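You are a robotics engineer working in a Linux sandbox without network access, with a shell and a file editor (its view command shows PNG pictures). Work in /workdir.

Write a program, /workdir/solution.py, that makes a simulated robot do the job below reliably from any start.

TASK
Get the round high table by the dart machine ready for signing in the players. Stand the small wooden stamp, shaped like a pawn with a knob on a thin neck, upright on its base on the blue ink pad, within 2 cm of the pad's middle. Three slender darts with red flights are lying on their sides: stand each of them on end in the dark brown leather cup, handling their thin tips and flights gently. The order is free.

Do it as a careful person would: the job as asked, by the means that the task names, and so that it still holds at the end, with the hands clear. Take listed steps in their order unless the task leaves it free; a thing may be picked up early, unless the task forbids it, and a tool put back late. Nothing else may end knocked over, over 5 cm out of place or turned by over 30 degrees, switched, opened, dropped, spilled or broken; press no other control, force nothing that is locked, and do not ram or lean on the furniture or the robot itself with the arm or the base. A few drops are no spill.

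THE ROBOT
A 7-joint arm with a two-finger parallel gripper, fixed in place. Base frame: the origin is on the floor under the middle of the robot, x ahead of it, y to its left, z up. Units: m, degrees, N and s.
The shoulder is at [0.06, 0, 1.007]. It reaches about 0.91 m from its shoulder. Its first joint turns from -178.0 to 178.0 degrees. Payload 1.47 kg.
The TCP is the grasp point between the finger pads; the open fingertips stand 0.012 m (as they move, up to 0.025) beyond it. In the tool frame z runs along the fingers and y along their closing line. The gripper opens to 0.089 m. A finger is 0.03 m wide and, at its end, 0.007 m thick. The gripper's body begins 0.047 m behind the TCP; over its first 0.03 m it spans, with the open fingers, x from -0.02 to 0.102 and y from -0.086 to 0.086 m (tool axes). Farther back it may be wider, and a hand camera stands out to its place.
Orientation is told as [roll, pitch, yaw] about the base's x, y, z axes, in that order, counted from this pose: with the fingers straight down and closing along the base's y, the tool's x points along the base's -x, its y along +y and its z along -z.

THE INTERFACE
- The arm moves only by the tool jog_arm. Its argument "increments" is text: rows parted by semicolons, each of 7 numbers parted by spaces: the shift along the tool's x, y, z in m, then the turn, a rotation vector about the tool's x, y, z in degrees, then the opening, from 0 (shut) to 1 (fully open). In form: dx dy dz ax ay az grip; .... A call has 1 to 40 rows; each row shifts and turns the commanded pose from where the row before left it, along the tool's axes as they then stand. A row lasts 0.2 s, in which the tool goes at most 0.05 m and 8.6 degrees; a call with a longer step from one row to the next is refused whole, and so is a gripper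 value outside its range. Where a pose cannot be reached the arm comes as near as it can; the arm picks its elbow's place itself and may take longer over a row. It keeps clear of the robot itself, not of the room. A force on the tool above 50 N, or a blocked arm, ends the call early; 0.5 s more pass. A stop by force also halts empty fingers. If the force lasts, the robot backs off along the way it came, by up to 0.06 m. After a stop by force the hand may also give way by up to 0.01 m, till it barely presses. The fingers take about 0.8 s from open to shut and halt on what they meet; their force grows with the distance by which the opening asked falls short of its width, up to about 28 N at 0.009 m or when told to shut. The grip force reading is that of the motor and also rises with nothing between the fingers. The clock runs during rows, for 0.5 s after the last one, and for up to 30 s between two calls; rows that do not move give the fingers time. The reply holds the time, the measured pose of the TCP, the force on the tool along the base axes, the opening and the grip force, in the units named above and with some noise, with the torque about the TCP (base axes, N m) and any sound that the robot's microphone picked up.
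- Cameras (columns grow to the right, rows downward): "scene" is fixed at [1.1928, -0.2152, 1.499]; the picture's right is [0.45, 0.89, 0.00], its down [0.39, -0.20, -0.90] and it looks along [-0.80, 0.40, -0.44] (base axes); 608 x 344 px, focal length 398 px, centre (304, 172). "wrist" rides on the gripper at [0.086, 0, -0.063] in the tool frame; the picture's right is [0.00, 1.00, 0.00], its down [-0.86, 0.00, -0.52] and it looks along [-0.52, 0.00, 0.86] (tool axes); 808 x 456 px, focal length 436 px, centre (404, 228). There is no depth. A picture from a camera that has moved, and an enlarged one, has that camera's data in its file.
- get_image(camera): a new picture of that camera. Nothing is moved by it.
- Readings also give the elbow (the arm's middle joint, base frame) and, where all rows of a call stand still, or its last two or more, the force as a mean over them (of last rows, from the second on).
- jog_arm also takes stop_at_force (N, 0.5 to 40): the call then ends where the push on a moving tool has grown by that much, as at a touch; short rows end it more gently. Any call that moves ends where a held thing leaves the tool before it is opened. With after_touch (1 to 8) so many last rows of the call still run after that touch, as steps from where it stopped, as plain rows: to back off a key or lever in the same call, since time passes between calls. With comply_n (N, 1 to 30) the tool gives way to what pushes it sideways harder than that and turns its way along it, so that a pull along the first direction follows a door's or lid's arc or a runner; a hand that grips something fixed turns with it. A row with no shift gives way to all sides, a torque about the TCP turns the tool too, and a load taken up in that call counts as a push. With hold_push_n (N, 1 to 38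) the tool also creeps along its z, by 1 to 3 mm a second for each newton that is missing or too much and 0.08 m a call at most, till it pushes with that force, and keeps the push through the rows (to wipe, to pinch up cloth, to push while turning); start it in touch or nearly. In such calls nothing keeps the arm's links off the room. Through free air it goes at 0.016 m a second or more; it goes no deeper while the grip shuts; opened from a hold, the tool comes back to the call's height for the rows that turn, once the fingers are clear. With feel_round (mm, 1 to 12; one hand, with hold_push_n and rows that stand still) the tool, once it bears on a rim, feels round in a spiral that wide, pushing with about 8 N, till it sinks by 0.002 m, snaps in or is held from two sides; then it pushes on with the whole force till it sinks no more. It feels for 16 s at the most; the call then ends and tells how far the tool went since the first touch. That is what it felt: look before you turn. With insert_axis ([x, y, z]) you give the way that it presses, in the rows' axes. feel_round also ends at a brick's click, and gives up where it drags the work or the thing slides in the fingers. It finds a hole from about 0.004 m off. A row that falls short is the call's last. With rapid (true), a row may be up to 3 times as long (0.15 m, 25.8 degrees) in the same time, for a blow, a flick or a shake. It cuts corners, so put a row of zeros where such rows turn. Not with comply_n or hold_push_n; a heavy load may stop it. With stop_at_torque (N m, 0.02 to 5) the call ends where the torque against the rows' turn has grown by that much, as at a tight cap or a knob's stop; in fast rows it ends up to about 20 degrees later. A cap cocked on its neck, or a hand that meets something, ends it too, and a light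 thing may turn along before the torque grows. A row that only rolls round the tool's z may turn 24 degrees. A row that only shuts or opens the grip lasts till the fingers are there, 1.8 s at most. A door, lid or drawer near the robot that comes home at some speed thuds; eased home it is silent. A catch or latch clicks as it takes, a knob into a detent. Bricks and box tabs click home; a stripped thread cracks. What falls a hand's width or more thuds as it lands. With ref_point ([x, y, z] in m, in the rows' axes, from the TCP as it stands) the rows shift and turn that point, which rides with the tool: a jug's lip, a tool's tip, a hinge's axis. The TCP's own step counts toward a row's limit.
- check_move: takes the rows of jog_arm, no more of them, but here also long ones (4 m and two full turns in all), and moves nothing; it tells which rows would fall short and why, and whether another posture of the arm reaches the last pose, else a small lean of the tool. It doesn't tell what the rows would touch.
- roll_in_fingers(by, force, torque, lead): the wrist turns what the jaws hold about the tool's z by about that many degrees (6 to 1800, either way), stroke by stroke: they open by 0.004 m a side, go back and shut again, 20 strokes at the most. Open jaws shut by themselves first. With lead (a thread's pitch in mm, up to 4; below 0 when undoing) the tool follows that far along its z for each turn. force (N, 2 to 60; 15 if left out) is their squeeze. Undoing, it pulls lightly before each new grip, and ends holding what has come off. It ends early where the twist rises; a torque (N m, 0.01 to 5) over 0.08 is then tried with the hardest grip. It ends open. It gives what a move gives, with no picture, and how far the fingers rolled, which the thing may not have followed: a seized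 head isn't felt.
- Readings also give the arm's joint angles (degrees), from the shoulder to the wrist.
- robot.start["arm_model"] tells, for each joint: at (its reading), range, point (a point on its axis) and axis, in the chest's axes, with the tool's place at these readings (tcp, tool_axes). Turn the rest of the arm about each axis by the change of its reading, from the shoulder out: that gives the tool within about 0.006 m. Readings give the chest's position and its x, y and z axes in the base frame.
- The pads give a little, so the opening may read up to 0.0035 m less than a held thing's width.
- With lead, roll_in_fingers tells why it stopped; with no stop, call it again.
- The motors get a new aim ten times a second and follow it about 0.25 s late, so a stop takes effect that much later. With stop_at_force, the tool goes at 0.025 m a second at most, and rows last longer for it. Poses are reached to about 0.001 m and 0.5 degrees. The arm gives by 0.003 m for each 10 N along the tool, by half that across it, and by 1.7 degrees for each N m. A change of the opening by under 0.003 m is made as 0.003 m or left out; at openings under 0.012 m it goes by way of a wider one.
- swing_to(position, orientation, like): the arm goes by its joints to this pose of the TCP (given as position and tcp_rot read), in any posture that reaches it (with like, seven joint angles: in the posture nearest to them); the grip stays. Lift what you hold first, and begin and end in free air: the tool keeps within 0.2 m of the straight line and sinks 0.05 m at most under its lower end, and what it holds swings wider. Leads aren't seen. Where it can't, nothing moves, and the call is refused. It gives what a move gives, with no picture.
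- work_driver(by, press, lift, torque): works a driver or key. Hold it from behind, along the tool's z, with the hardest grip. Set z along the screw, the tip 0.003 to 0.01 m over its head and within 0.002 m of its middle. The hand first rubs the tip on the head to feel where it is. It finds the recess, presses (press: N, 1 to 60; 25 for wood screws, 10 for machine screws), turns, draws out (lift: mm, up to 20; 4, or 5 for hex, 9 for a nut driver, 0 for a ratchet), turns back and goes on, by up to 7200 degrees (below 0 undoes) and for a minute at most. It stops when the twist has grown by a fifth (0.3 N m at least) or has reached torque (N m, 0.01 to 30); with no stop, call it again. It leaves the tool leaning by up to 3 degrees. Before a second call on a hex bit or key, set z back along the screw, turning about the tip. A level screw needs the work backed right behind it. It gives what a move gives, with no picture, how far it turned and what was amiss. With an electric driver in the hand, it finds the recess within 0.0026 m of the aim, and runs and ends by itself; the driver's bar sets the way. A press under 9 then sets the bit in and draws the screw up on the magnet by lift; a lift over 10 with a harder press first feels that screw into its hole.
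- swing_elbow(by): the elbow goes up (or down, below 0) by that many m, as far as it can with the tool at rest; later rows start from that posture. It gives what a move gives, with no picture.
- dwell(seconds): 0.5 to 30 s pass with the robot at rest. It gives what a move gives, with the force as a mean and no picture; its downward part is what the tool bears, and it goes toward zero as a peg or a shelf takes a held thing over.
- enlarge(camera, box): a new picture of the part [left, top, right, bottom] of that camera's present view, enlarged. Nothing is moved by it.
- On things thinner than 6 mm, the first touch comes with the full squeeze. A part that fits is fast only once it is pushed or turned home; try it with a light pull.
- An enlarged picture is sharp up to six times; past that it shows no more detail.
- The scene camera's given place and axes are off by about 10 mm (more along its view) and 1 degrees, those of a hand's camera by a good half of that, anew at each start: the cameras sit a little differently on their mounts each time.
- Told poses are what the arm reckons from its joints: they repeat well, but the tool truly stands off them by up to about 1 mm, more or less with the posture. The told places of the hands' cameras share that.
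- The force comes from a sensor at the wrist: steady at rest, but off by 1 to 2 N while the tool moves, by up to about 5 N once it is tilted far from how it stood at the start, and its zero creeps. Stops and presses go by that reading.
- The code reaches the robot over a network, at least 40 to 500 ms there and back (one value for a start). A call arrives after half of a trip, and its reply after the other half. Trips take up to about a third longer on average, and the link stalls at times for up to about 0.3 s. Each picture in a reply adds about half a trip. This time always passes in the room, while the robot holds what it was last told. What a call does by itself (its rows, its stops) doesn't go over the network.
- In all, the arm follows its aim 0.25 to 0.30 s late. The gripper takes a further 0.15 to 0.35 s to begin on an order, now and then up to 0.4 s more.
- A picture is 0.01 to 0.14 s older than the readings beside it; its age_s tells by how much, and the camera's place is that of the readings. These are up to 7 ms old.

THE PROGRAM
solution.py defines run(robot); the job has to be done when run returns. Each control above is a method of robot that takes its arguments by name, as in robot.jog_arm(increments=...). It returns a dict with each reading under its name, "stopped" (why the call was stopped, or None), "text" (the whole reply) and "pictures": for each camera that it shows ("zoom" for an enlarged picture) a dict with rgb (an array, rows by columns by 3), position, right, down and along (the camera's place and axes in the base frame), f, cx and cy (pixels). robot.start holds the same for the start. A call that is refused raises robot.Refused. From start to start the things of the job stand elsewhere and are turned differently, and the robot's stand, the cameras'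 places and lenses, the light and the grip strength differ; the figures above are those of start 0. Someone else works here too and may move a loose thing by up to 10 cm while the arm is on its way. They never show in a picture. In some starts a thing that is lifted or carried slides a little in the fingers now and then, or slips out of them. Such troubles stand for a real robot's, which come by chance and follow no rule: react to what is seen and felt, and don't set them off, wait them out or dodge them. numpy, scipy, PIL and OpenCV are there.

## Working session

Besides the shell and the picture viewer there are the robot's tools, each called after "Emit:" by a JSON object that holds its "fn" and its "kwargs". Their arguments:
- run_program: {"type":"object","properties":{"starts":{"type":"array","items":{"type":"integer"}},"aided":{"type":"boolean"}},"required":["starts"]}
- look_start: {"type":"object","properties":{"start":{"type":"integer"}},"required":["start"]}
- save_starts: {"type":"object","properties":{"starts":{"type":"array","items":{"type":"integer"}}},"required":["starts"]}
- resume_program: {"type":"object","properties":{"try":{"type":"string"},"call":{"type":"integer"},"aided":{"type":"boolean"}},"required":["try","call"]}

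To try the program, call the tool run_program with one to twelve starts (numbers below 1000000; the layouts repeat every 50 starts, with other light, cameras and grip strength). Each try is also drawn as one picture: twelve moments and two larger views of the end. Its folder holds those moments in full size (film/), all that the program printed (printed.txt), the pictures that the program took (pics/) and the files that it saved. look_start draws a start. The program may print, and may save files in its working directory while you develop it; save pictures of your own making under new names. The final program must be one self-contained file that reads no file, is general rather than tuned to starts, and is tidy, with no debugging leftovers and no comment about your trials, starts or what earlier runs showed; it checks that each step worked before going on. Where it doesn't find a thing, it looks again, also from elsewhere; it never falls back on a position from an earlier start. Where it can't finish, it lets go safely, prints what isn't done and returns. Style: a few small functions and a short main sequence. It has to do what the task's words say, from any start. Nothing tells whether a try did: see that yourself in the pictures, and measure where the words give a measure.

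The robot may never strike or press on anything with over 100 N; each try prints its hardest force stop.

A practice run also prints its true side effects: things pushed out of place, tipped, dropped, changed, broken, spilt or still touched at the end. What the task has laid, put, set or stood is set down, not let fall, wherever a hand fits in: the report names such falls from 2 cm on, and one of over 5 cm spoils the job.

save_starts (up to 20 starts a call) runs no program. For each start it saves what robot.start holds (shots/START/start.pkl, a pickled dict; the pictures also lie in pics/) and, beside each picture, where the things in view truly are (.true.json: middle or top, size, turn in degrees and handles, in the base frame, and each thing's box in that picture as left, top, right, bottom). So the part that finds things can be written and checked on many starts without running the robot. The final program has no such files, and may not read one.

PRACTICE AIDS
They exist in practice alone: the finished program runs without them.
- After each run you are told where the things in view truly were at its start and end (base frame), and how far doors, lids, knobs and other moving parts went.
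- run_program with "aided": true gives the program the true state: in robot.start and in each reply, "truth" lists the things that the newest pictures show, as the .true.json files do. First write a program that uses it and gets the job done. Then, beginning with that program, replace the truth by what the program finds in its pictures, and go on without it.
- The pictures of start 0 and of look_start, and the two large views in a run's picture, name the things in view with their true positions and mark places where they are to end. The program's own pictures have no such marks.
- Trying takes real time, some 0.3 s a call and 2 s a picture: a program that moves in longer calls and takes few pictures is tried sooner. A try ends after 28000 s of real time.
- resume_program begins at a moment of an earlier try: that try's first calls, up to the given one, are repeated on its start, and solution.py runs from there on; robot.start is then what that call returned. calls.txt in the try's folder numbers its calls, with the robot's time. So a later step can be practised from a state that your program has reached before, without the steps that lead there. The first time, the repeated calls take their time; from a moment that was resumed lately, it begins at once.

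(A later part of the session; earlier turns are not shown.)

View /workdir/runs/009_start2/film.png

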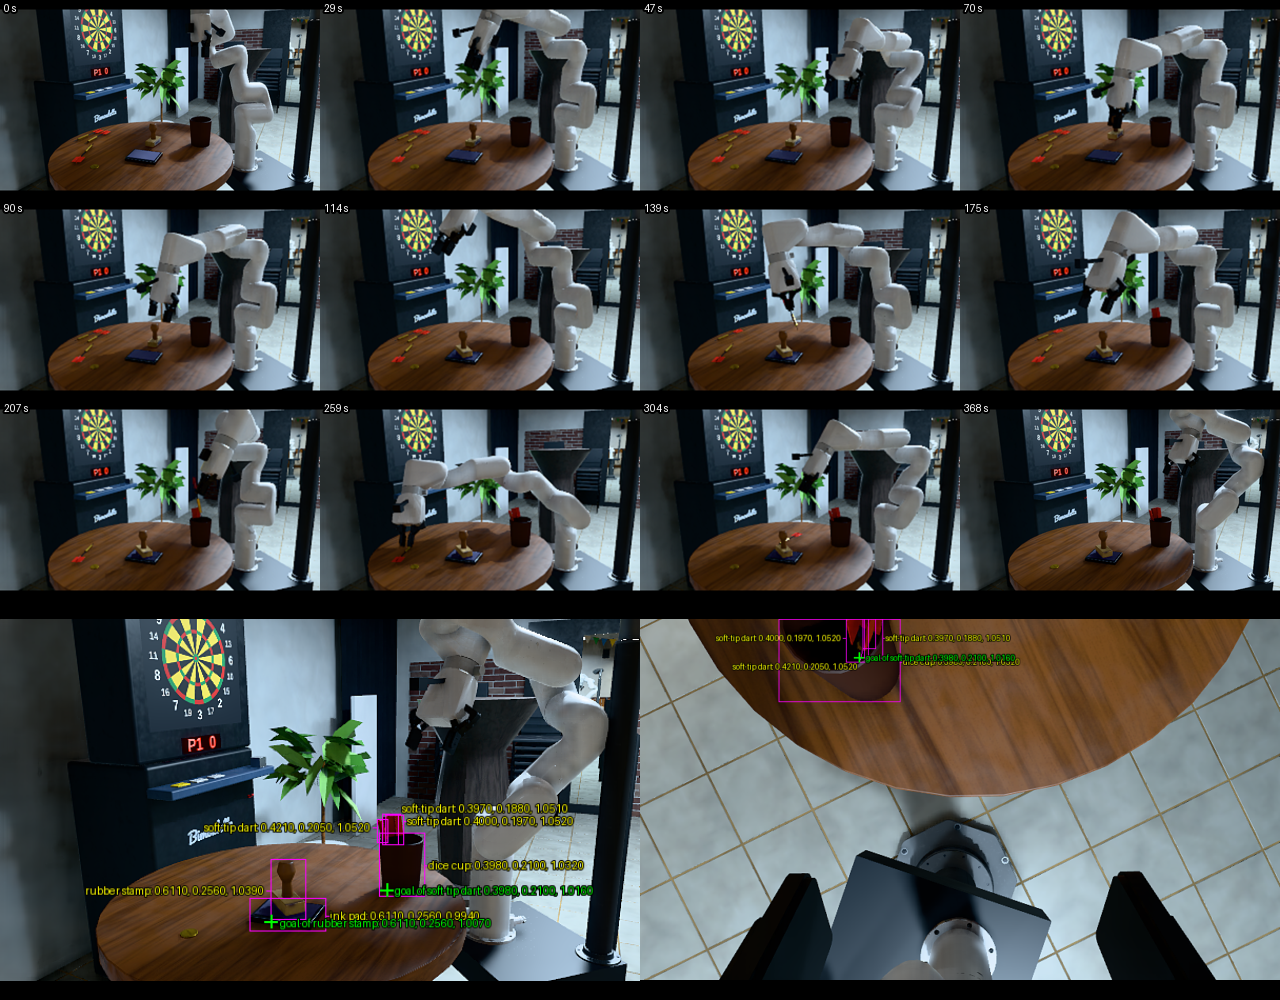

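```bash
cd /workdir; grep -v " swi t" runs/009_start2/log.txt | cut -c1-210 | sed 's/the force on the tool changed by as much as was/touch/' | head -150
```

```text
   pic 0 call 4
   pic 1 call 6
   pic 2 call 9
   pic 3 call 12
   pic 4 call 15
CAL [-1.3  1.1 -4.8] [-0.12  0.39  0.61] [0.592 0.176 0.988]
SURVEY
   pic 5 call 18
    seen cup[0.398 0.211 5 d0.61]e1.0 pad[0.612 0.256 144 d0.61]e1.3 stamp[0.554 0.159 44 d0.44]e0.8
   pic 6 call 20
    seen pad[0.610 0.258 144 d0.46]e1.9 dart[0.764 0.109 65 d0.49]e2.1 dart[0.811 0.027 222 d0.68]e2.3 stamp[0.551 0.161 43 d0.47]e3.1 token[0.760 0.263 -6 d0.48]e1.0
   pic 7 call 22
    seen pad[0.610 0.256 144 d0.27]e0.6 stamp[0.552 0.158 45 d0.49]e2.7
   pic 8 call 24
    seen dart[0.765 0.108 67 d0.30]e0.7 dart[0.811 0.026 222 d0.58]e3.1 token[0.761 0.264 3 d0.32]e0.8
   pic 9 call 26
    seen pad[0.610 0.256 144 d0.32]e1.5 dart[0.765 0.105 67 d0.46]e3.3 token[0.760 0.262 2 d0.34]e1.1
   pic 10 call 28
    seen pad[0.611 0.255 144 d0.36]e1.5
   pic 11 call 30
    seen cup[0.399 0.210 0 d0.25]e1.3 stamp[0.559 0.154 43 d0.64]e7.8!!
   pic 12 call 32
    seen stamp[0.556 0.163 46 d0.36]e3.6
   pic 13 call 34
    seen dart[0.776 0.064 230 d0.30]e1.2 dart[0.813 0.027 222 d0.33]e0.8 token[0.764 0.266 -6 d0.67]e3.7
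   pic 14 call 36
    seen pad[0.612 0.256 144 d0.34]e0.7 stamp[0.554 0.159 44 d0.26]e0.6
   pic 15 call 38
    seen cup[0.398 0.211 -3 d0.24]e1.3 stamp[0.560 0.153 45 d0.46]e8.9!!
TABLE ['cup', 'pad', 'stamp', 'dart', 'dart', 'token', 'dart'] in_cup 0 flights 0 stands False cpu 10
TAKE STAMP [0.554 0.159 0.988] 0.0
      40 jog t59.0 [0.4857, 0.1397, 1.2005] F[-0.3, 0.3, 0.2] o0.0888 q[18, -14, 0, 98, -1, 81, 4]  err [-0.5  0.9  0.5]
   pic 16 call 41
    seen stamp[0.555 0.160 44 d0.28]e1.3
      42 jog t61.7 [0.5346, 0.1544, 1.0897] F[-0.3, 0.0, 0.0] o0.0888 q[18, -8, 0, 110, -1, 63, 4]  err [-0.6  0.3 -0.3]
   pic 17 call 43
    seen stamp[0.554 0.160 44 d0.18]e0.6
      44 jog t63.5 [0.5545, 0.1598, 1.0619] F[-0.1, -0.1, 0.1] o0.06 q[18, -4, 0, 110, -1, 59, 4]  err [ 0.   0.1 -0.1]
      45 jog t66.5 [0.5553, 0.1599, 1.0501] F[0.1, 0.1, 0.2] o0.06 q[18, -4, 0, 112, -1, 57, 4]  err [0.8 0.2 0.1]
      46 jog t68.3 [0.5554, 0.1596, 1.0501] F[-0.1, 0.1, 0.3] o0.028 q[18, -4, 0, 112, -1, 57, 4]  err [ 0.9 -0.1  0.1]
      47 jog t70.0 [0.5453, 0.1568, 1.0754] F[-0.5, 0.1, -0.3] o0.0276 q[18, -6, 0, 110, -1, 61, 4]  err [0.3 0.1 0.4]
SET_STAMP_ON_PAD
PRINT Starting the step anew: the held thing left the fingers.
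      49 jog t73.0 [0.554, 0.1882, 1.1352] F[-0.4, -0.1, -0.3] o0.0 q[19, 0, 0, 94, 5, 73, -20]  err [ 0.8 -0.9  2. ]
SURVEY
   pic 18 call 51
    seen cup[0.398 0.211 -1 d0.40]e1.0 pad[0.612 0.256 144 d0.58]e1.0 stamp[0.550 0.163 53 d0.44]e1.1
   pic 19 call 53
    seen pad[0.610 0.258 144 d1.08]e2.4 dart[0.764 0.109 65 d0.49]e1.6 dart[0.811 0.027 222 d0.68]e2.3 dart[0.774 0.064 230 d0.62]e2.0 token[0.760 0.263 0 d0.48]e1.0
   pic 20 call 56
    seen pad[0.612 0.256 144 d0.34]e1.0 stamp[0.549 0.163 54 d0.39]e0.5
   pic 21 call 58
    seen cup[0.399 0.211 5 d0.38]e1.0 stamp[0.555 0.157 54 d0.44]e9.2!!
TABLE ['cup', 'pad', 'stamp', 'dart', 'dart', 'dart', 'token'] in_cup 0 flights 0 stands False cpu 12
TAKE STAMP [0.555 0.157 0.988] 0.0
      60 jog t87.9 [0.4876, 0.1369, 1.2005] F[0.0, 0.3, 0.1] o0.0888 q[17, -14, 1, 98, -1, 82, 3]  err [-0.2 -0.   0.5]
   pic 22 call 61
    seen stamp[0.550 0.163 54 d0.28]e1.4
      62 jog t90.3 [0.5302, 0.1585, 1.0912] F[0.1, 0.3, 0.5] o0.0888 q[17, -9, 2, 110, -1, 63, 4]  err [0.  0.6 1.2]
   pic 23 call 63
    seen stamp[0.550 0.164 53 d0.18]e0.7
      64 jog t92.6 [0.5494, 0.164, 1.0624] F[-0.3, 0.3, 0.4] o0.06 q[17, -5, 2, 111, -1, 59, 4]  err [-0.3  0.1  0.4]
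      65 jog t94.8 [0.5497, 0.1644, 1.0496] F[-0.1, 0.1, 0.0] o0.06 q[17, -4, 2, 113, -1, 57, 4]  err [ 0.   0.5 -0.4]
      66 jog t97.1 [0.5497, 0.1645, 1.0501] F[-0.4, 0.5, 0.4] o0.0276 q[17, -4, 2, 113, -1, 57, 4]  err [0.  0.6 0.1]
      67 jog t98.8 [0.5406, 0.161, 1.0754] F[0.0, 0.1, -0.5] o0.0276 q[17, -7, 2, 111, -1, 61, 4]  err [0.4 0.3 0.4]
SET_STAMP_ON_PAD
   pic 24 call 69
    seen pad[0.612 0.256 144 d0.18]e0.5
      70 jog t102.9 [0.611, 0.256, 1.0786] F[-0.2, -0.1, -0.1] o0.0276 q[19, 16, 4, 82, 9, 70, -40]  err [-0.5  0.   0.6]
      71 jog t105.7 [0.6114, 0.2562, 1.063] F[-0.3, 0.1, 0.6] o0.028 q[19, 16, 4, 85, 9, 67, -41] stopped in row 11: the force on the tool changed by as much  err [-0.1  0.2 18. ]
      72 jog t107.1 [0.6114, 0.2562, 1.063] F[-0.4, 0.0, 0.3] o0.06 q[19, 16, 4, 85, 9, 68, -41]  err [0. 0. 0.]
      73 jog t108.3 [0.6052, 0.2448, 1.1106] F[-0.1, 0.4, -0.4] o0.06 q[18, 15, 4, 79, 9, 75, -40]  err [ 0.4 -0.3 -0.7]
SURVEY
   pic 25 call 75
    seen cup[0.399 0.211 6 d0.92]e1.1 pad[0.612 0.256 144 d0.54]e1.0 stamp[0.618 0.254 94 d0.55]e7.6!!
   pic 26 call 77
    seen dart[0.764 0.109 65 d0.49]e1.9 dart[0.811 0.028 222 d0.68]e2.3 dart[0.774 0.064 229 d0.62]e2.5 token[0.761 0.264 -1 d0.48]e0.8
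   pic 27 call 80
    seen cup[0.396 0.211 0 d0.24]e2.4
TABLE ['cup', 'pad', 'stamp', 'dart', 'dart', 'dart', 'token'] in_cup 0 flights 0 stands True cpu 15
TAKE DART [0.774 0.064 0.988] 229 [7.4e-02 1.8e+02 4.5e+01]
      83 jog t125.7 [0.6344, -0.0387, 1.1664] F[-0.3, -0.1, -0.2] o0.0452 q[-12, 3, -6, 94, 45, 69, -79]  err [-0.5  0.3 -0.2]
   pic 28 call 84
    seen pad[0.611 0.258 144 d0.86]e2.2 dart[0.813 0.027 223 d0.68]e1.7 dart[0.777 0.064 229 d0.41]e0.1
      85 jog t128.3 [0.6873, -0.0389, 1.057] F[-0.1, -0.1, 0.3] o0.0452 q[-16, 14, 1, 96, 49, 58, -87]  err [-0.1  0.3  0.4]
   pic 29 call 86
    seen dart[0.777 0.064 229 d0.18]e0.3
      87 jog t130.2 [0.7242, 0.0033, 1.0291] F[-0.3, -0.4, 0.2] o0.018 q[-12, 20, 3, 93, 49, 51, -85]  err [-0.4 -0.4  0.5]
      88 jog t132.8 [0.7243, 0.0039, 1.0156] F[-0.4, -0.3, 0.8] o0.018 q[-12, 21, 4, 94, 50, 50, -86] stopped in row 9: the force on the tool changed by as much a err [-0.3  0.2 11. ]
      89 jog t134.4 [0.7243, 0.0039, 1.0155] F[0.0, -0.1, 0.0] o0.0036 q[-12, 21, 4, 94, 50, 50, -86]  err [ 0.   0.  -0.1]
      90 jog t136.0 [0.7145, 0.0037, 1.0403] F[-0.4, -0.2, -0.2] o0.0036 q[-12, 18, 3, 94, 48, 52, -84]  err [ 0.2 -0.1 -0.3]
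CUP SIDE [264.] [array([0.021]), array([0.001])]
   pic 30 call 93
    seen cup[0.399 0.214 -1 d0.42]e4.0
      94 jog t143.5 [0.3955, 0.2169, 1.1863] F[-0.1, 0.2, -0.1] o0.0036 q[46, 10, 1, 70, -24, 125, -46]  err [-0.1  0.2  0.1]
   pic 31 call 95
    seen cup[0.399 0.213 -1 d0.53]e3.6
      96 jog t147.5 [0.3973, 0.2262, 1.1206] F[0.0, 0.3, 0.0] o0.0036 q[47, 11, 2, 81, -24, 119, -41]  err [0.8 0.9 0.5]
      97 jog t152.8 [0.3956, 0.2154, 1.0763] F[0.1, 0.3, 0.1] o0.0036 q[44, 5, 2, 95, -21, 107, -40]  err [0.2 0.7 0.1]
LEAVE_CUP
      98 jog t154.3 [0.3956, 0.2155, 1.0765] F[-0.2, 0.2, 0.1] o0.012 q[44, 5, 2, 95, -21, 107, -40]  err [0.2 0.8 0.3]
      99 jog t155.9 [0.3975, 0.2318, 1.1017] F[0.0, 0.3, -0.1] o0.012 q[45, 8, 2, 87, -21, 112, -40]  err [0.4 0.9 0.3]
      100 jog t157.8 [0.3984, 0.2425, 1.1235] F[-0.1, 0.2, -0.1] o0.04 q[46, 11, 3, 80, -21, 116, -40]  err [0.2 0.7 0.3]
      101 jog t159.7 [0.4018, 0.2701, 1.19] F[-0.1, 0.2, 0.1] o0.0884 q[49, 24, 3, 50, -25, 133, -45]  err [ 0.7  1.2 -0.1]
SURVEY
   pic 32 call 103
    seen pad[0.612 0.256 143 d0.54]e0.8 stamp[0.619 0.255 97 d0.55]e7.8!!
   pic 33 call 105
    seen pad[0.610 0.257 144 d0.44]e1.9 dart[0.763 0.106 67 d0.50]e2.6 dart[0.811 0.027 222 d0.68]e2.1 stamp[0.610 0.255 99 d0.43]e1.5 token[0.760 0.263 2 d0.48]e0.8
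   pic 34 call 107
    seen pad[0.610 0.256 144 d0.28]e0.6 stamp[0.611 0.256 99 d0.25]e0.4
   pic 35 call 109
    seen dart[0.765 0.108 67 d0.30]e0.6 dart[0.811 0.026 222 d0.58]e2.7 token[0.761 0.264 -2 d0.32]e0.8
   pic 36 call 111
    seen pad[0.609 0.256 144 d0.31]e1.8 dart[0.765 0.105 67 d0.46]e3.5 stamp[0.608 0.255 98 d0.31]e3.3 token[0.761 0.262 3 d0.34]e1.3
   pic 37 call 113
    seen pad[0.611 0.255 143 d0.32]e1.5 stamp[0.616 0.254 101 d0.35]e5.8
   pic 38 call 115
    seen cup[0.399 0.211 -1 d0.39]e1.5
   pic 39 call 117
    seen cup[0.398 0.211 1 d0.36]e0.8
TABLE ['pad', 'stamp', 'dart', 'dart', 'token', 'cup'] in_cup 1 flights 147 stands True cpu 19
TAKE DART [0.811 0.026 0.988] 222 [7.4e-02 1.8e+02 5.0e+01]
      120 jog t189.7 [0.6542, -0.0681, 1.1655] F[-0.4, 0.1, 0.0] o0.0448 q[-15, 4, -6, 96, 50, 62, -80]  err [-0.1  0.1 -0.5]
   pic 40 call 121
    seen dart[0.812 0.028 222 d0.46]e0.8
      122 jog t192.2 [0.7056, -0.069, 1.0568] F[-0.1, -0.4, 0.3] o0.0448 q[-19, 16, 2, 97, 55, 52, -89]  err [-0.7  0.6  0.8]
   pic 41 call 123
    seen dart[0.812 0.028 223 d0.18]e1.3
      124 jog t194.1 [0.7523, -0.0287, 1.0285] F[-0.3, -0.1, 0.5] o0.0176 q[-15, 24, 4, 90, 55, 47, -87]  err [ 0.2 -0.1  0.5]
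      125 jog t196.9 [0.752, -0.0275, 1.0148] F[-0.5, -0.1, 0.6] o0.0176 q[-15, 24, 4, 91, 56, 46, -88] stopped in row 10: the force on the tool changed by as much  err [-0.1  1.1 10.8]
      126 jog t198.8 [0.7519, -0.0279, 1.0148] F[-0.4, -0.2, -0.1] o0.0036 q[-15, 25, 4, 91, 56, 46, -89]  err [-0.1 -0.4  0. ]
      127 jog t200.4 [0.7419, -0.0275, 1.0399] F[-0.1, -0.1, -0.5] o0.0036 q[-15, 21, 4, 92, 55, 48, -86]  err [-0.1 -0.4  0.1]
CUP SIDE [354.] [array([0.021]), array([0.001])]
   pic 42 call 130
    seen cup[0.394 0.211 6 d0.58]e4.3
      131 jog t207.3 [0.3934, 0.2104, 1.1875] F[-0.4, 0.0, -0.2] o0.0036 q[48, -30, -3, 116, -24, 76, -126]  err [-0.  -0.3 -0.3]
   pic 43 call 132
    seen cup[0.394 0.211 -1 d0.70]e4.0
      133 jog t211.3 [0.3853, 0.2113, 1.1219] F[-0.3, 0.3, -0.4] o0.0036 q[47, -35, 0, 133, -30, 64, -118]  err [ 0.7 -0.3  0.1]
      134 jog t216.7 [0.3962, 0.2102, 1.0774] F[-0.1, 0.0, 0.0] o0.0036 q[48, -32, -4, 136, -27, 60, -120]  err [ 0.8 -0.3 -0.4]
LEAVE_CUP
      135 jog t218.1 [0.3962, 0.2103, 1.0774] F[-0.3, 0.2, -0.1] o0.012 q[48, -32, -4, 136, -27, 60, -120]  err [ 0.8 -0.2 -0.4]
      136 jog t219.7 [0.3819, 0.2122, 1.1033] F[-0.2, 0.4, -0.3] o0.012 q[48, -34, -2, 133, -26, 65, -120]  err [ 0.6  0.2 -1. ]
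      137 jog t221.4 [0.3723, 0.2124, 1.1269] F[-0.2, 0.2, -0.3] o0.04 q[49, -34, -1, 129, -25, 69, -121]  err [ 0.3 -0.6 -0. ]
      138 jog t223.3 [0.3494, 0.2152, 1.1952] F[-0.3, 0.3, -0.1] o0.0888 q[49, -34, 2, 118, -23, 80, -123]  err [ 0.8 -0.2 -0.8]
SURVEY
   pic 44 call 142
    seen pad[0.612 0.256 144 d0.55]e1.0 stamp[0.618 0.254 95 d0.54]e7.7!!
   pic 45 call 144
```

```bash
cd /workdir && ls && cat build.sh && cat dev/p1_arm.py
```

```text
__pycache__
build.sh
dev
pics
runs
shots
solution.py
start0
tools
view
#!/bin/sh
cd /workdir; cat dev/p1_arm.py dev/p2_table.py dev/p3_see.py dev/p4_eye.py dev/p5_job.py $( [ "$1" = debug ] && echo dev/debug.py ) > solution.py; python3 -m py_compile solution.py && wc -l solution.py
"""Stands the stamp on the ink pad and the three darts, tips down, in the leather cup."""
from contextlib import suppress
from dataclasses import dataclass, field, replace
from itertools import product

import cv2
import numpy as np
from scipy import ndimage
from scipy.optimize import least_squares, minimize
from scipy.spatial.transform import Rotation

UP = np.array([0.0, 0.0, 1.0])
FINGERS_DOWN = np.diag([-1.0, 1.0, -1.0])

# The hand, in the tool frame (m).
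FULL_OPENING, LOOKING, NARROW = 0.089, 0.045, 0.018
FINGER_HALF, FINGER_THICK, FINGER_END = 0.016, 0.007, 0.0245
CAMERA_AT = np.array([0.086, 0.0, -0.063])
CAMERA_SLANT = 31.1

# The things (m). Places on a dart are counted from the barrel's front end, where the tip begins.
DARTS = 3
TABLE_RADIUS, HIGH_TABLE = 0.30, 1.0  # its height is measured later
TIP, BARREL_END, SHAFT_END, DART_END = -0.022, 0.050, 0.088, 0.123
DART_AXIS, FLIGHT_HALF = 0.005, 0.015
CUP_HEIGHT, CUP_FLOOR, CUP_RADIUS, CUP_INSIDE = 0.090, 0.004, 0.0375, 0.034
PAD_SIZE, PAD_HEIGHT = (0.100, 0.070), 0.013
STAMP_BASE, KNOB_HEIGHT = ((-0.031, -0.016, 0.0), (0.031, 0.016, 0.022)), 0.062


class Trouble(Exception):
    """A step did not work out."""


# ---------------------------------------------------------------- geometry

def unit(v):
    return v / np.linalg.norm(v, axis=-1, keepdims=True)


def heading(degrees):
    angle = np.radians(degrees)
    return np.stack([np.cos(angle), np.sin(angle), 0 * angle], -1)


def bearing(v):
    return np.degrees(np.arctan2(v[..., 1], v[..., 0]))


def wrapped(degrees, period=360.0):
    return (degrees + period / 2) % period - period / 2


def turn(axis, degrees):
    return Rotation.from_rotvec(np.radians(np.asarray(degrees, float))[..., None] * axis).as_matrix()


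def slanted(azimuth, slant):
    """Tool axes with the fingers `slant` degrees off straight down, toward `azimuth`.

    The closing line is level. The camera is above the fingers for a positive slant, under them for a negative one.
    """
    return turn(UP, azimuth) @ turn(np.array([0.0, -1.0, 0.0]), slant) @ np.diag([1.0, -1.0, -1.0])


def level_distance(a, b):
    return np.linalg.norm((np.asarray(a) - b)[..., :2], axis=-1)


def box_points(low, high, spacing=0.02):
    counts = np.ceil((np.subtract(high, low)) / spacing).astype(int) + 1
    return np.array(list(product(*map(np.linspace, low, high, counts))))


def finger_points(opening):
    inner = opening / 2
    one = np.vstack([box_points((-FINGER_HALF, inner, -0.022), (FINGER_HALF, inner + FINGER_THICK, FINGER_END), 0.008),
                     box_points((-0.008, inner + 0.014, -0.022), (0.008, inner + 0.014, 0.012), 0.008)])
    return np.vstack([one, one * [1, -1, 1]])


def body_points(opening):
    knuckle = opening / 2 + 0.052
    return np.vstack([box_points((-0.008, -knuckle, -0.065), (0.008, knuckle, -0.037)),
                      box_points((-0.026, -0.051, -0.085), (0.026, 0.051, -0.047)),
                      box_points((-0.056, -0.018, -0.125), (-0.056, 0.018, -0.085)),
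                      box_points((-0.038, -0.051, -0.175), (0.038, 0.051, -0.100), 0.026),
                      box_points((0.076, -0.014, -0.105), (0.110, 0.014, -0.069))])


def gap_to(posts, points, radii=0.0):
    """Least distance of each set of points (or balls) from upright cylinders, given as rows of x, y, radius, top."""
    least = np.full(points.shape[:-2], np.inf)
    for x, y, radius, top in posts:
        aside = np.hypot(points[..., 0] - x, points[..., 1] - y) - radius
        above = points[..., 2] - top
        gap = np.hypot(aside.clip(0), above.clip(0)) + np.maximum(aside, above).clip(None, 0)
        least = np.minimum(least, (gap - radii).min(-1))
    return least


# ---------------------------------------------------------------- the arm

class Kinematics:
    """The arm's model. Every method works on many postures (radians) at once."""

    LINK_RADII = np.repeat([0.058, 0.053, 0.050, 0.043], [9, 6, 3, 5])

    def __init__(self, start):
        model, chest = start["arm_model"], np.array(start["chest position"])
        self.rest = np.radians(model["at"])
        self.points, self.axes = np.array(model["point"]) + chest, unit(np.array(model["axis"]))
        self.tcp = np.array(model["tcp"]) + chest
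        self.tool = Rotation.from_matrix(np.array(model["tool_axes"]).T).as_matrix()
        self.shoulder = self.points[0]
        self.low, self.high = np.radians(np.array(model["range"]) + [8, -8]).T
        self.low[[3, 5]] = np.radians([33, 12])  # keeps the elbow and the wrist from going straight

    def forward(self, q):
        rot, shift, points, axes = np.tile(np.eye(3), (len(q), 1, 1)), np.zeros((len(q), 3)), [], []
        for point, axis, angle in zip(self.points, self.axes, (q - self.rest).T):
            points.append(rot @ point + shift)
            axes.append(rot @ axis)
            rot = rot @ Rotation.from_rotvec(np.outer(angle, axis)).as_matrix()
            shift = points[-1] - rot @ point
        return rot @ self.tcp + shift, rot @ self.tool, np.stack(points, 1), np.stack(axes, 1)

    def refine(self, q, position, rot, rounds=25, elbow_up=0.0):
        """Postures near q for these poses, and whether each pose is reached."""
        for left in range(rounds, 0, -1):
            tcp, tool, points, axes = self.forward(q)
            miss = np.hstack([position - tcp, 0.3 * Rotation.from_matrix(rot @ tool.transpose(0, 2, 1)).as_rotvec()])
            effect = np.concatenate([np.cross(axes, tcp[:, None] - points), 0.3 * axes], 2)
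            wish = -q * np.eye(7)[2] * elbow_up * (left > 10)
            stiff = effect.transpose(0, 2, 1) @ effect + 3e-4 * np.eye(6)
            step = wish + (effect @ np.linalg.solve(stiff, (miss - (wish[:, None] @ effect)[:, 0])[..., None]))[..., 0]
            q = q + step / np.maximum(1, np.abs(step).max(1, keepdims=True) / 0.4)
            q[:, :6] = q[:, :6].clip(self.low[:6], self.high[:6])
        return q, np.linalg.norm(miss, axis=1) < 5e-4

    def solve(self, position, rot):
        """Elbow-up postures for these poses, and whether each pose is reached."""
        q = np.tile(np.radians([0.0, 10, 0, 75, 0, 80, 0]), (len(position), 1))
        q[:, 0] = np.radians(bearing(position - self.shoulder))
        camera_side = np.einsum("ni,nij->nj", rot[:, :, 0], self.forward(q)[1])
        q[:, 6] = np.radians(bearing(camera_side))
        q, reached = self.refine(q, position, rot, 45, 0.3)
        q[:, 6] = wrapped(q[:, 6], 2 * np.pi)
        return q, reached

    def links(self, q):
        """Centres of the balls that cover the upper arm, elbow, forearm, wrist and flange."""
        tcp, tool, points, axes = self.forward(q)
        spots = ([points[:, 1] + s * axes[:, 2] for s in (0.10, 0.16, 0.22, 0.27)]
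                 + [points[:, 1] + 0.07 * axes[:, 2] + 0.075 * axes[:, 1]]
                 + [points[:, 3] + s * axes[:, 3] for s in (-0.08, -0.03, 0.02)]
                 + [points[:, 4] - 0.26 * axes[:, 4] - 0.075 * axes[:, 3]]
                 + [points[:, 4] - s * axes[:, 4] for s in np.linspace(0.05, 0.30, 6)]
                 + [points[:, 5] + s * axes[:, 5] for s in (-0.05, 0.0, 0.05)]
                 + [tcp - s * tool[:, :, 2] for s in (0.18, 0.21, 0.24, 0.275)]
                 + [(points[:, 5] + tcp - 0.18 * tool[:, :, 2]) / 2])
        return np.stack(spots, 1)

    def room(self, q, opening, posts, load=None):
        """Spare room of each posture. The first post is the table, which the fingers and a load may touch."""
        tcp, tool = self.forward(q)[:2]
        small = finger_points(opening) if load is None else np.vstack([finger_points(opening), load])
        small, body = (tcp[:, None] + part @ tool.transpose(0, 2, 1) for part in (small, body_points(opening)))
        return np.min([gap_to(posts[1:], small), gap_to(posts, body) - 0.007,
                       gap_to(posts, self.links(q), self.LINK_RADII) - 0.012], axis=0)

    def rate(self, stages, posts, load=None):
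        """For many ways through the same stages (positions, axes, opening): the last postures and the spare room."""
        q, spare = None, np.inf
        for position, rot, opening in stages:
            q, reached = self.solve(position, rot) if q is None else self.refine(q, position, rot)
            reached &= (self.low[6] < q[:, 6]) & (q[:, 6] < self.high[6])
            room = np.full(len(q), -np.inf)
            if reached.any():
                room[reached] = self.room(q[reached], opening, posts, load)
            spare = np.minimum(spare, room)
        return q, spare


class Arm:
    """Moves the robot and keeps its latest readings."""

    def __init__(self, robot):
        self.robot, self.reading = robot, robot.start
        self.model = Kinematics(robot.start)
        self.aim = self.position, self.rot
        self.opening = FULL_OPENING
        self.load = None  # points of the held thing, in the tool frame
        self.taken = None  # the posture and pose in which it was taken

    @property
    def position(self):
        return np.array(self.reading["position"], float)

    @property
    def rot(self):
        return Rotation.from_euler("xyz", self.reading["tcp_rot"], degrees=True).as_matrix() @ FINGERS_DOWN

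    @property
    def posture(self):
        return np.radians(self.reading["joint angles"])

    def note(self, reading, position, rot):
        """Takes in a move's reply and tells whether the tool got to its aim."""
        self.reading = reading
        arrived = not reading["stopped"] and np.linalg.norm(self.position - position) < 0.004
        self.aim = (position, rot) if arrived else (self.position, self.rot)
        if self.load is not None and reading["opening"] < 0.0015:
            self.load = None
            raise Trouble("the held thing left the fingers")
        return arrived

    def glide(self, position, rot=None, opening=None, step=0.025, **guard):
        """A straight move; tells whether it got to its end."""
        here, axes = self.aim
        rot = axes if rot is None else rot
        self.opening = self.opening if opening is None else opening
        spin = Rotation.from_matrix(axes.T @ rot).as_rotvec(degrees=True)
        count = int(np.clip(np.ceil(max(np.linalg.norm(position - here) / step, np.linalg.norm(spin) / 5)), 1, 40))
        rows = [[*(position - here) / count @ axes @ turn(spin, k / count), *spin / count, self.opening / FULL_OPENING]
                for k in range(count)]
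        text = "; ".join(" ".join(f"{value:.6f}" for value in row) for row in rows)
        return self.note(self.robot.jog_arm(increments=text, **guard), position, rot)

    def move(self, position, rot=None, opening=None, step=0.025):
        if not self.glide(position, rot, opening, step) and np.linalg.norm(self.position - position) > 0.008:
            raise Trouble("a move fell short")

    def feel(self, position, rot=None, force=2.0, step=0.002):
        """A slow move that ends at a touch; tells whether there was one."""
        self.glide(position, rot, step=step, stop_at_force=force)
        return bool(self.reading["stopped"])

    def draw_back(self, distance):
        """Away from where the fingers point, as far as the arm can."""
        self.glide(self.aim[0] - distance * self.aim[1][:, 2])

    def jaws(self, opening):
        self.glide(*self.aim, opening)
        return self.reading["opening"]

    def let_go(self, opening):
        self.load = None
        self.jaws(opening)

    def route(self, goal, posts):
        """Postures that take the tool to a goal posture along a line, arched as little as clears everything."""
        start, model, posts = self.posture, self.model, posts[:1] + posts
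        ends = model.forward(np.array([start, goal]))[0]
        wanted = min(0.015, model.room(np.array([start, goal]), self.opening, posts, self.load).min() - 0.003)
        best, most = None, min(0.0, wanted)
        even = list(np.linspace(0, 1, int(np.abs(goal - start).max() / 1.0) + 2))
        shapes = even, [0] + even, even + [1], [0] + even + [1]
        for arch, shares in product((0.0, 0.03, 0.06, 0.10, 0.15, 0.20, 0.27), shapes):
            share = np.array(shares)[:, None]
            way, line = start + share * (goal - start), ends[0] + share * (ends[1] - ends[0])
            line[:, 2] = line[:, 2].clip(ends[:, 2].min() + arch)
            position, rot = model.forward(way)[:2]
            exact, reached = model.refine(way, line, rot)
            way[:, 1] -= (line - position)[:, 2] / level_distance(position, model.shoulder)
            way[reached] = exact[reached]
            way[:, 6] = way[:, 6].clip(-3.0, 3.0)
            way[0], way[-1] = start, goal
            fine = np.vstack([np.linspace(a, b, 12) for a, b in zip(way, way[1:])])
            if (spare := model.room(fine, self.opening, posts, self.load).min()) > most:
                best, most = way[1:], spare
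                if spare > wanted:
                    break
        if best is None:
            raise Trouble("there is no clear way for the arm")
        return best

    def travel(self, goal, posts):
        way = self.route(goal, posts)
        for q, position, rot in zip(way, *self.model.forward(way)[:2]):
            self.swing(q, position, rot)

    def swing(self, q, position, rot):
        angles = Rotation.from_matrix(rot @ FINGERS_DOWN).as_euler("xyz", degrees=True)
        try:
            reading = self.robot.swing_to(position=position.tolist(), orientation=angles.tolist(), like=np.degrees(q).tolist())
        except self.robot.Refused:
            return self.move(position, rot)
        if not self.note(reading, position, rot) and reading["stopped"]:
            raise Trouble(f"a swing was stopped: {reading['stopped']}")
```

```bash
cd /workdir && cat dev/p2_table.py dev/p3_see.py
```

```text
# ---------------------------------------------------------------- what is where

# Upright cylinders that cover each thing: x and z of a point in the thing's axes, radius, height above that point.
POSTS = {
    "cup": [(0, 0, CUP_RADIUS, CUP_HEIGHT)],
    "pad": [(x, 0, 0.043, PAD_HEIGHT) for x in (-0.025, 0.025)],
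    "stamp": [(x, 0.006, 0.022, 0.016) for x in (-0.016, 0.016)] + [(0, z, 0.016, 0.016) for z in (0.035, KNOB_HEIGHT)],
    "token": [(0, 0, 0.014, 0.003)],
    "dart": [(x, 0, 0.006, 0.010) for x in np.arange(-0.015, 0.09, 0.012)] + [(x, 0, 0.018, 0.010) for x in (0.098, 0.114)],
}


@dataclass(eq=False)
class Thing:
    """`place` is the middle of its foot, or under a lying dart's barrel front; a dart's `yaw` points to its flight."""
    kind: str
    place: np.ndarray
    yaw: float = 0.0
    tilt: float = 0.0  # about its length
    doubt: float = np.inf  # grows with the distance and slant from which it was seen

    @property
    def axes(self):
        return turn(UP, self.yaw) @ turn(heading(0), self.tilt)

    @property
    def knob(self):
        return self.place + KNOB_HEIGHT * self.axes[:, 2]

    def at(self, along):
        return self.place + np.multiply.outer(along, heading(self.yaw))

    def spots(self, points):
        return self.place + points @ self.axes.T

    def matches(self, other):
        ends = [0, DART_END] if self.kind == "dart" else [0]
        return self.kind == other.kind and level_distance(self.at(ends), other.at(ends)).max() < 0.010


@dataclass
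class Table:
    middle: np.ndarray
    things: list = field(default_factory=list)  # without the darts in the cup and what the hand holds
    in_cup: int = 0
    flights: np.ndarray = field(default_factory=lambda: np.zeros((0, 3)))  # seen above the cup, from its middle

    def one(self, kind):
        return next((thing for thing in self.things if thing.kind == kind), None)

    cup = property(lambda self: self.one("cup"))
    pad = property(lambda self: self.one("pad"))
    stamp = property(lambda self: self.one("stamp"))
    darts = property(lambda self: [thing for thing in self.things if thing.kind == "dart"])

    def note(self, new):
        """Takes in a sighting and returns the table's entry for it, which is a new one if the thing has moved."""
        for old in self.things:
            if old.matches(new):
                if new.doubt < 1.3 * old.doubt:
                    vars(old).update(vars(new))
                return old
        self.things = [old for old in self.things if old.kind != new.kind or old.kind == "dart"] + [new]
        return new

    def posts(self, *without):
        """The table and the things on it as upright cylinders: x, y, radius, top."""
        posts = [(*self.middle[:2], TABLE_RADIUS + 0.015, self.middle[2])]
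        for thing in (thing for thing in self.things if thing not in without):
            for along, up, radius, height in POSTS[thing.kind]:
                x, y, z = thing.spots([along, 0, up])
                posts.append((x, y, radius, z + height))
            if thing.kind == "cup":
                spots = thing.place + np.unique((self.flights / 0.012).round(), axis=0) * 0.012
                posts += [(x, y, 0.010, thing.place[2] + DART_END + 0.004) for x, y, _ in spots]
        return posts

    def on_pad(self, point):
        return self.pad is not None and (np.abs((point - self.pad.place) @ self.pad.axes)[:2] < np.divide(PAD_SIZE, 2)).all()

    def all_found(self):
        return None not in (self.cup, self.pad, self.stamp) and len(self.darts) + self.in_cup >= DARTS

    def stamp_stands(self):
        return (None not in (self.stamp, self.pad) and self.stamp.tilt == 0
                and level_distance(self.stamp.place, self.pad.place) < 0.012)


# ---------------------------------------------------------------- pictures

RED, YELLOW, BLUE, DARK, WOOD = range(5)


def colour_cues(rgb):
    """For each pixel, how much it looks like a flight, brass or pale wood, ink, the cup and the table."""
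    red, green, blue = cv2.split(cv2.GaussianBlur(np.array(rgb, np.float32), (0, 0), 0.7))
    shine = (np.minimum(red, green) - 215) / 35
    wood = (red > 1.25 * green) & (green > 1.25 * blue) & (red < 2.5 * green) & (red > 30)
    level = 90.0
    if wood.sum() > 3000:
        level, green = np.median(red[wood]), green * np.median((red + blue)[wood] / (2 * green[wood]))
    bright, off_wood = np.max([red, green, blue], axis=0), red + blue - 2 * green
    scale = np.maximum(bright, 0.6 * level) + 10
    cues = [np.minimum(red - green, off_wood) / (np.maximum(bright, level) + 10) / 0.6,
            np.maximum(np.minimum(green - blue, -off_wood) / scale / 0.3, shine),
            (blue - np.maximum(red, green)) / scale / 0.5,
            np.log(level / (bright + 3)) / 2.2,
            (np.log((red + 6) / (np.maximum(green, blue) + 6)) - 0.03) / 0.24]
    cues = [cue.clip(0, 1).astype(np.float32) for cue in cues]
    cues[DARK][ndimage.binary_dilation(cues[RED] > 0.5, iterations=3)] = np.nan  # flights cover the cup's rim
    return cues


@dataclass
class View:
    """A picture with its camera: the columns of `axes` are right, down and along. Hidden pixels are nan."""
    cues: list
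    position: np.ndarray
    axes: np.ndarray
    focal: float
    middle: np.ndarray

    @classmethod
    def of(cls, picture):
        axes = Rotation.from_matrix(np.column_stack([picture[k] for k in ("right", "down", "along")])).as_matrix()
        return cls(colour_cues(picture["rgb"]), np.array(picture["position"], float), axes,
                   picture["f"], np.array([picture["cx"], picture["cy"]]) - 0.5)

    def remounted(self, mount):
        """The view as it truly is, if the camera is shifted by mount[:3] and turned by mount[3:6] on its mount."""
        axes = self.axes @ Rotation.from_rotvec(mount[3:6]).as_matrix()
        return replace(self, position=self.position + self.axes @ mount[:3], axes=axes)

    def pixels(self, points):
        local = (points - self.position) @ self.axes
        return (self.middle + self.focal * local[..., :2] / local[..., 2:].clip(1e-4)).clip(-9999, 9999)

    def on_level(self, pixels, height):
        rays = np.insert((pixels - self.middle) / self.focal, 2, 1, -1) @ self.axes.T
        return self.position + rays * (np.asarray(height)[..., None] - self.position[2]) / rays[..., 2:]

    def steepness(self, points):
        return unit(self.position - points)[..., 2]

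    def sample(self, cue, points):
        where = self.pixels(points).astype(np.float32).reshape(len(points), -1, 2)
        return cv2.remap(self.cues[cue], where, None, cv2.INTER_LINEAR, borderValue=np.nan).reshape(points.shape[:-1])

    def without(self, parts, margin):
        """The view with the hull of each set of points hidden."""
        mask = np.zeros(self.cues[0].shape, np.uint8)
        for points, thickness in product(parts, (cv2.FILLED, 2 * margin)):
            cv2.drawContours(mask, [cv2.convexHull(self.pixels(points).astype(np.int32))], 0, 1, thickness)
        return replace(self, cues=[np.where(mask, np.float32("nan"), cue) for cue in self.cues])


def level_grid(middle, half, pitch):
    steps = np.arange(-round(half / pitch), round(half / pitch) + 1) * pitch
    return middle + np.stack([*np.meshgrid(steps, steps), np.zeros((len(steps),) * 2)], -1)


def find_table(views, height):
    """Middle of the disc of wood within the arm's reach."""
    grid = level_grid(height * UP, 1.2, 0.008)
    radius = level_distance(level_grid(np.zeros(3), TABLE_RADIUS + 0.06, 0.008), 0)
    disc = np.select([radius < TABLE_RADIUS, radius < TABLE_RADIUS + 0.06], [1.0, -1.0])
    wood = sum(np.nan_to_num(2 * view.sample(WOOD, grid) - 1) for view in views)
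    score = cv2.filter2D(wood, -1, disc, borderType=cv2.BORDER_CONSTANT) * (level_distance(grid, 0) < 0.95)
    return grid[np.unravel_index(score.argmax(), score.shape)]


@dataclass
class Outline:
    """An edge that shows in one cue, in the thing's axes: its points where it faces the camera, and where it doesn't."""
    cue: int
    near: np.ndarray
    far: np.ndarray
    normals: np.ndarray

    @classmethod
    def box(cls, cue, rear, front, half, low, high):
        corners = np.array([(rear, -half, 0), (front, -half, 0), (front, half, 0), (rear, half, 0)])
        sides = [np.linspace(a, b, int(np.linalg.norm(b - a) / 0.005) + 3)[1:-1] for a, b in zip(corners, np.roll(corners, -1, 0))]
        normals = heading(np.repeat([-90.0, 0, 90, 180], list(map(len, sides))))
        return cls(cue, np.vstack(sides) + low * UP, np.vstack(sides) + high * UP, normals)

    @classmethod
    def ring(cls, cue, inner, outer, height):
        normals = heading(np.arange(0.0, 360, 8))
        return cls(cue, inner * normals + height * UP, outer * normals + height * UP, normals)

    def steps(self, view, places, yaws, width=0.003):
        """For many poses, at each point of the edge: by how much the cue is stronger inside than outside."""
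        spin = turn(UP, yaws).transpose(0, 2, 1)
        near, far, normals = places[:, None] + self.near @ spin, places[:, None] + self.far @ spin, self.normals @ spin
        points = np.where(((view.position - far) * normals).sum(-1, keepdims=True) > 0, near, far)
        offsets = np.linspace(-width, width, 4)
        return view.sample(self.cue, points[:, :, None] + normals[:, :, None] * offsets[:, None]) @ -np.sign(offsets) / 2

    def inside(self):
        centre = self.far.mean(0)
        return np.vstack([centre + share * (self.far - centre) for share in (0.3, 0.6, 0.8)])


@dataclass
class Pattern:
    """How a thing looks. Each outline must be so much in sight and so clear: edge contrast times strength inside."""
    kind: str
    outlines: list
    yaws: np.ndarray
    in_sight: float
    clear: float

    @property
    def centre(self):
        return self.outlines[0].far.mean(0)

    def blobs(self, view, middle):
        """Places over the table where the first cue is strongest over about its outline's area."""
        grid = level_grid(middle + self.centre[2] * UP, TABLE_RADIUS + 0.02, 0.003)
        width = np.ptp(self.outlines[0].far[:, 1])
        strength = cv2.GaussianBlur(np.nan_to_num(view.sample(self.outlines[0].cue, grid)), (0, 0), width / 0.009)
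        peaks = (strength == ndimage.maximum_filter(strength, int(width / 0.003))) & (strength > 0.15)
        peaks &= (level_distance(grid, middle) < TABLE_RADIUS + 0.02 - width / 3) & (view.steepness(grid) > 0.55)
        return grid[peaks][np.argsort(-strength[peaks])[:6]]

    def fit(self, view, blob):
        """The pose near a blob that suits the picture best, and how well."""
        span = np.ptp(self.outlines[0].far[:, 0]) / 3
        shifts = np.linspace(-span, span, 2 * int(span / 0.0045) + 1)
        poses = np.array(list(product(shifts, shifts, self.yaws)))
        for size in (1, 1, 1, 0.5, 0.5, 0.25, 0.25, 0.12, 0.06):
            places = blob + poses * [1, 1, 0] - turn(UP, poses[:, 2]) @ self.centre
            steps = [outline.steps(view, places, poses[:, 2], 0.003 if size > 0.5 else 0.0016) for outline in self.outlines]
            scores = sum(np.nan_to_num(each).mean(1) for each in steps)
            thing = Thing(self.kind, places[scores.argmax()], poses[scores.argmax(), 2])
            poses = poses[scores.argmax()] + size * np.array(list(product((0, -0.002, 0.002), (0, -0.002, 0.002), (0, -2, 2))))
        thing.doubt = np.linalg.norm(view.position - blob) / (view.steepness(blob) * self.share(view, thing) + 1e-3) ** 2
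        return scores.max(), thing

    def edges(self, view, thing):
        return [outline.steps(view, thing.place[None], np.array([thing.yaw])) for outline in self.outlines]

    def share(self, view, thing):
        return min(np.isfinite(steps).mean() for steps in self.edges(view, thing))

    def suits(self, view, thing):
        inside = [view.sample(outline.cue, thing.spots(outline.inside())) for outline in self.outlines]
        if self.share(view, thing) < self.in_sight or any(np.isnan(each).all() for each in inside):
            return False
        return all(np.nanmedian(steps) * np.nanmean(each) > self.clear for steps, each in zip(self.edges(view, thing), inside))

    def seek(self, view, table):
        """What the view shows of this pattern, the best match first. A thing over the pad is sought on top of it."""
        found = []
        for blob in self.blobs(view, table.middle):
            score, thing = self.fit(view, blob)
            raised = view.on_level(view.pixels(thing.spots(self.centre)), blob[2] + PAD_HEIGHT)
            if self.kind in ("stamp", "dart") and table.on_pad(raised):
                score, thing = self.fit(view, raised)
            if thing.doubt < 1.1 and self.suits(view, thing):
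                found.append((score, thing))
        return [thing for _, thing in sorted(found, key=lambda pair: -pair[0])][:None if self.kind == "dart" else 1]


FLIGHT = Outline.box(RED, SHAFT_END, DART_END, FLIGHT_HALF, DART_AXIS, DART_AXIS)
BARREL = Outline.box(YELLOW, 0, BARREL_END, 0.0045, DART_AXIS, DART_AXIS)
INK = Outline.box(BLUE, -0.045, 0.045, 0.030, PAD_HEIGHT, PAD_HEIGHT)
RIM = [Outline.ring(DARK, CUP_INSIDE, far_side, CUP_HEIGHT) for far_side in (CUP_RADIUS - 0.0005, CUP_INSIDE)]
PATTERNS = {pattern.kind: pattern for pattern in [
    Pattern("cup", RIM, np.zeros(1), 0.55, 0.085),
    Pattern("pad", [INK], np.arange(0.0, 180, 9), 0.5, 0.08),
    Pattern("dart", [FLIGHT, BARREL], np.arange(0.0, 360, 4), 0.6, 0.05),
    Pattern("stamp", [Outline.box(YELLOW, -0.031, 0.031, 0.016, 0, 0.022)], np.arange(0.0, 180, 10), 0.75, 0.09),
    Pattern("token", [Outline.ring(YELLOW, 0.013, 0.013, 0.002)], np.zeros(1), 0.95, 0.55)]}


def sightings(view, table, kinds=PATTERNS):
    """Notes on the table what a view shows. Returns each sighting with the table's entry for it."""
    found = []
    for pattern in map(PATTERNS.get, kinds):
        things, last = pattern.seek(view, table), pattern.outlines[-1]
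        found += [(thing, table.note(replace(thing))) for thing in things]
        if last.cue == YELLOW:  # what is explained must not pass for something else of that colour
            view = view.without([thing.spots(np.vstack([last.near, last.far])) for thing in things], 3)
    return found
```

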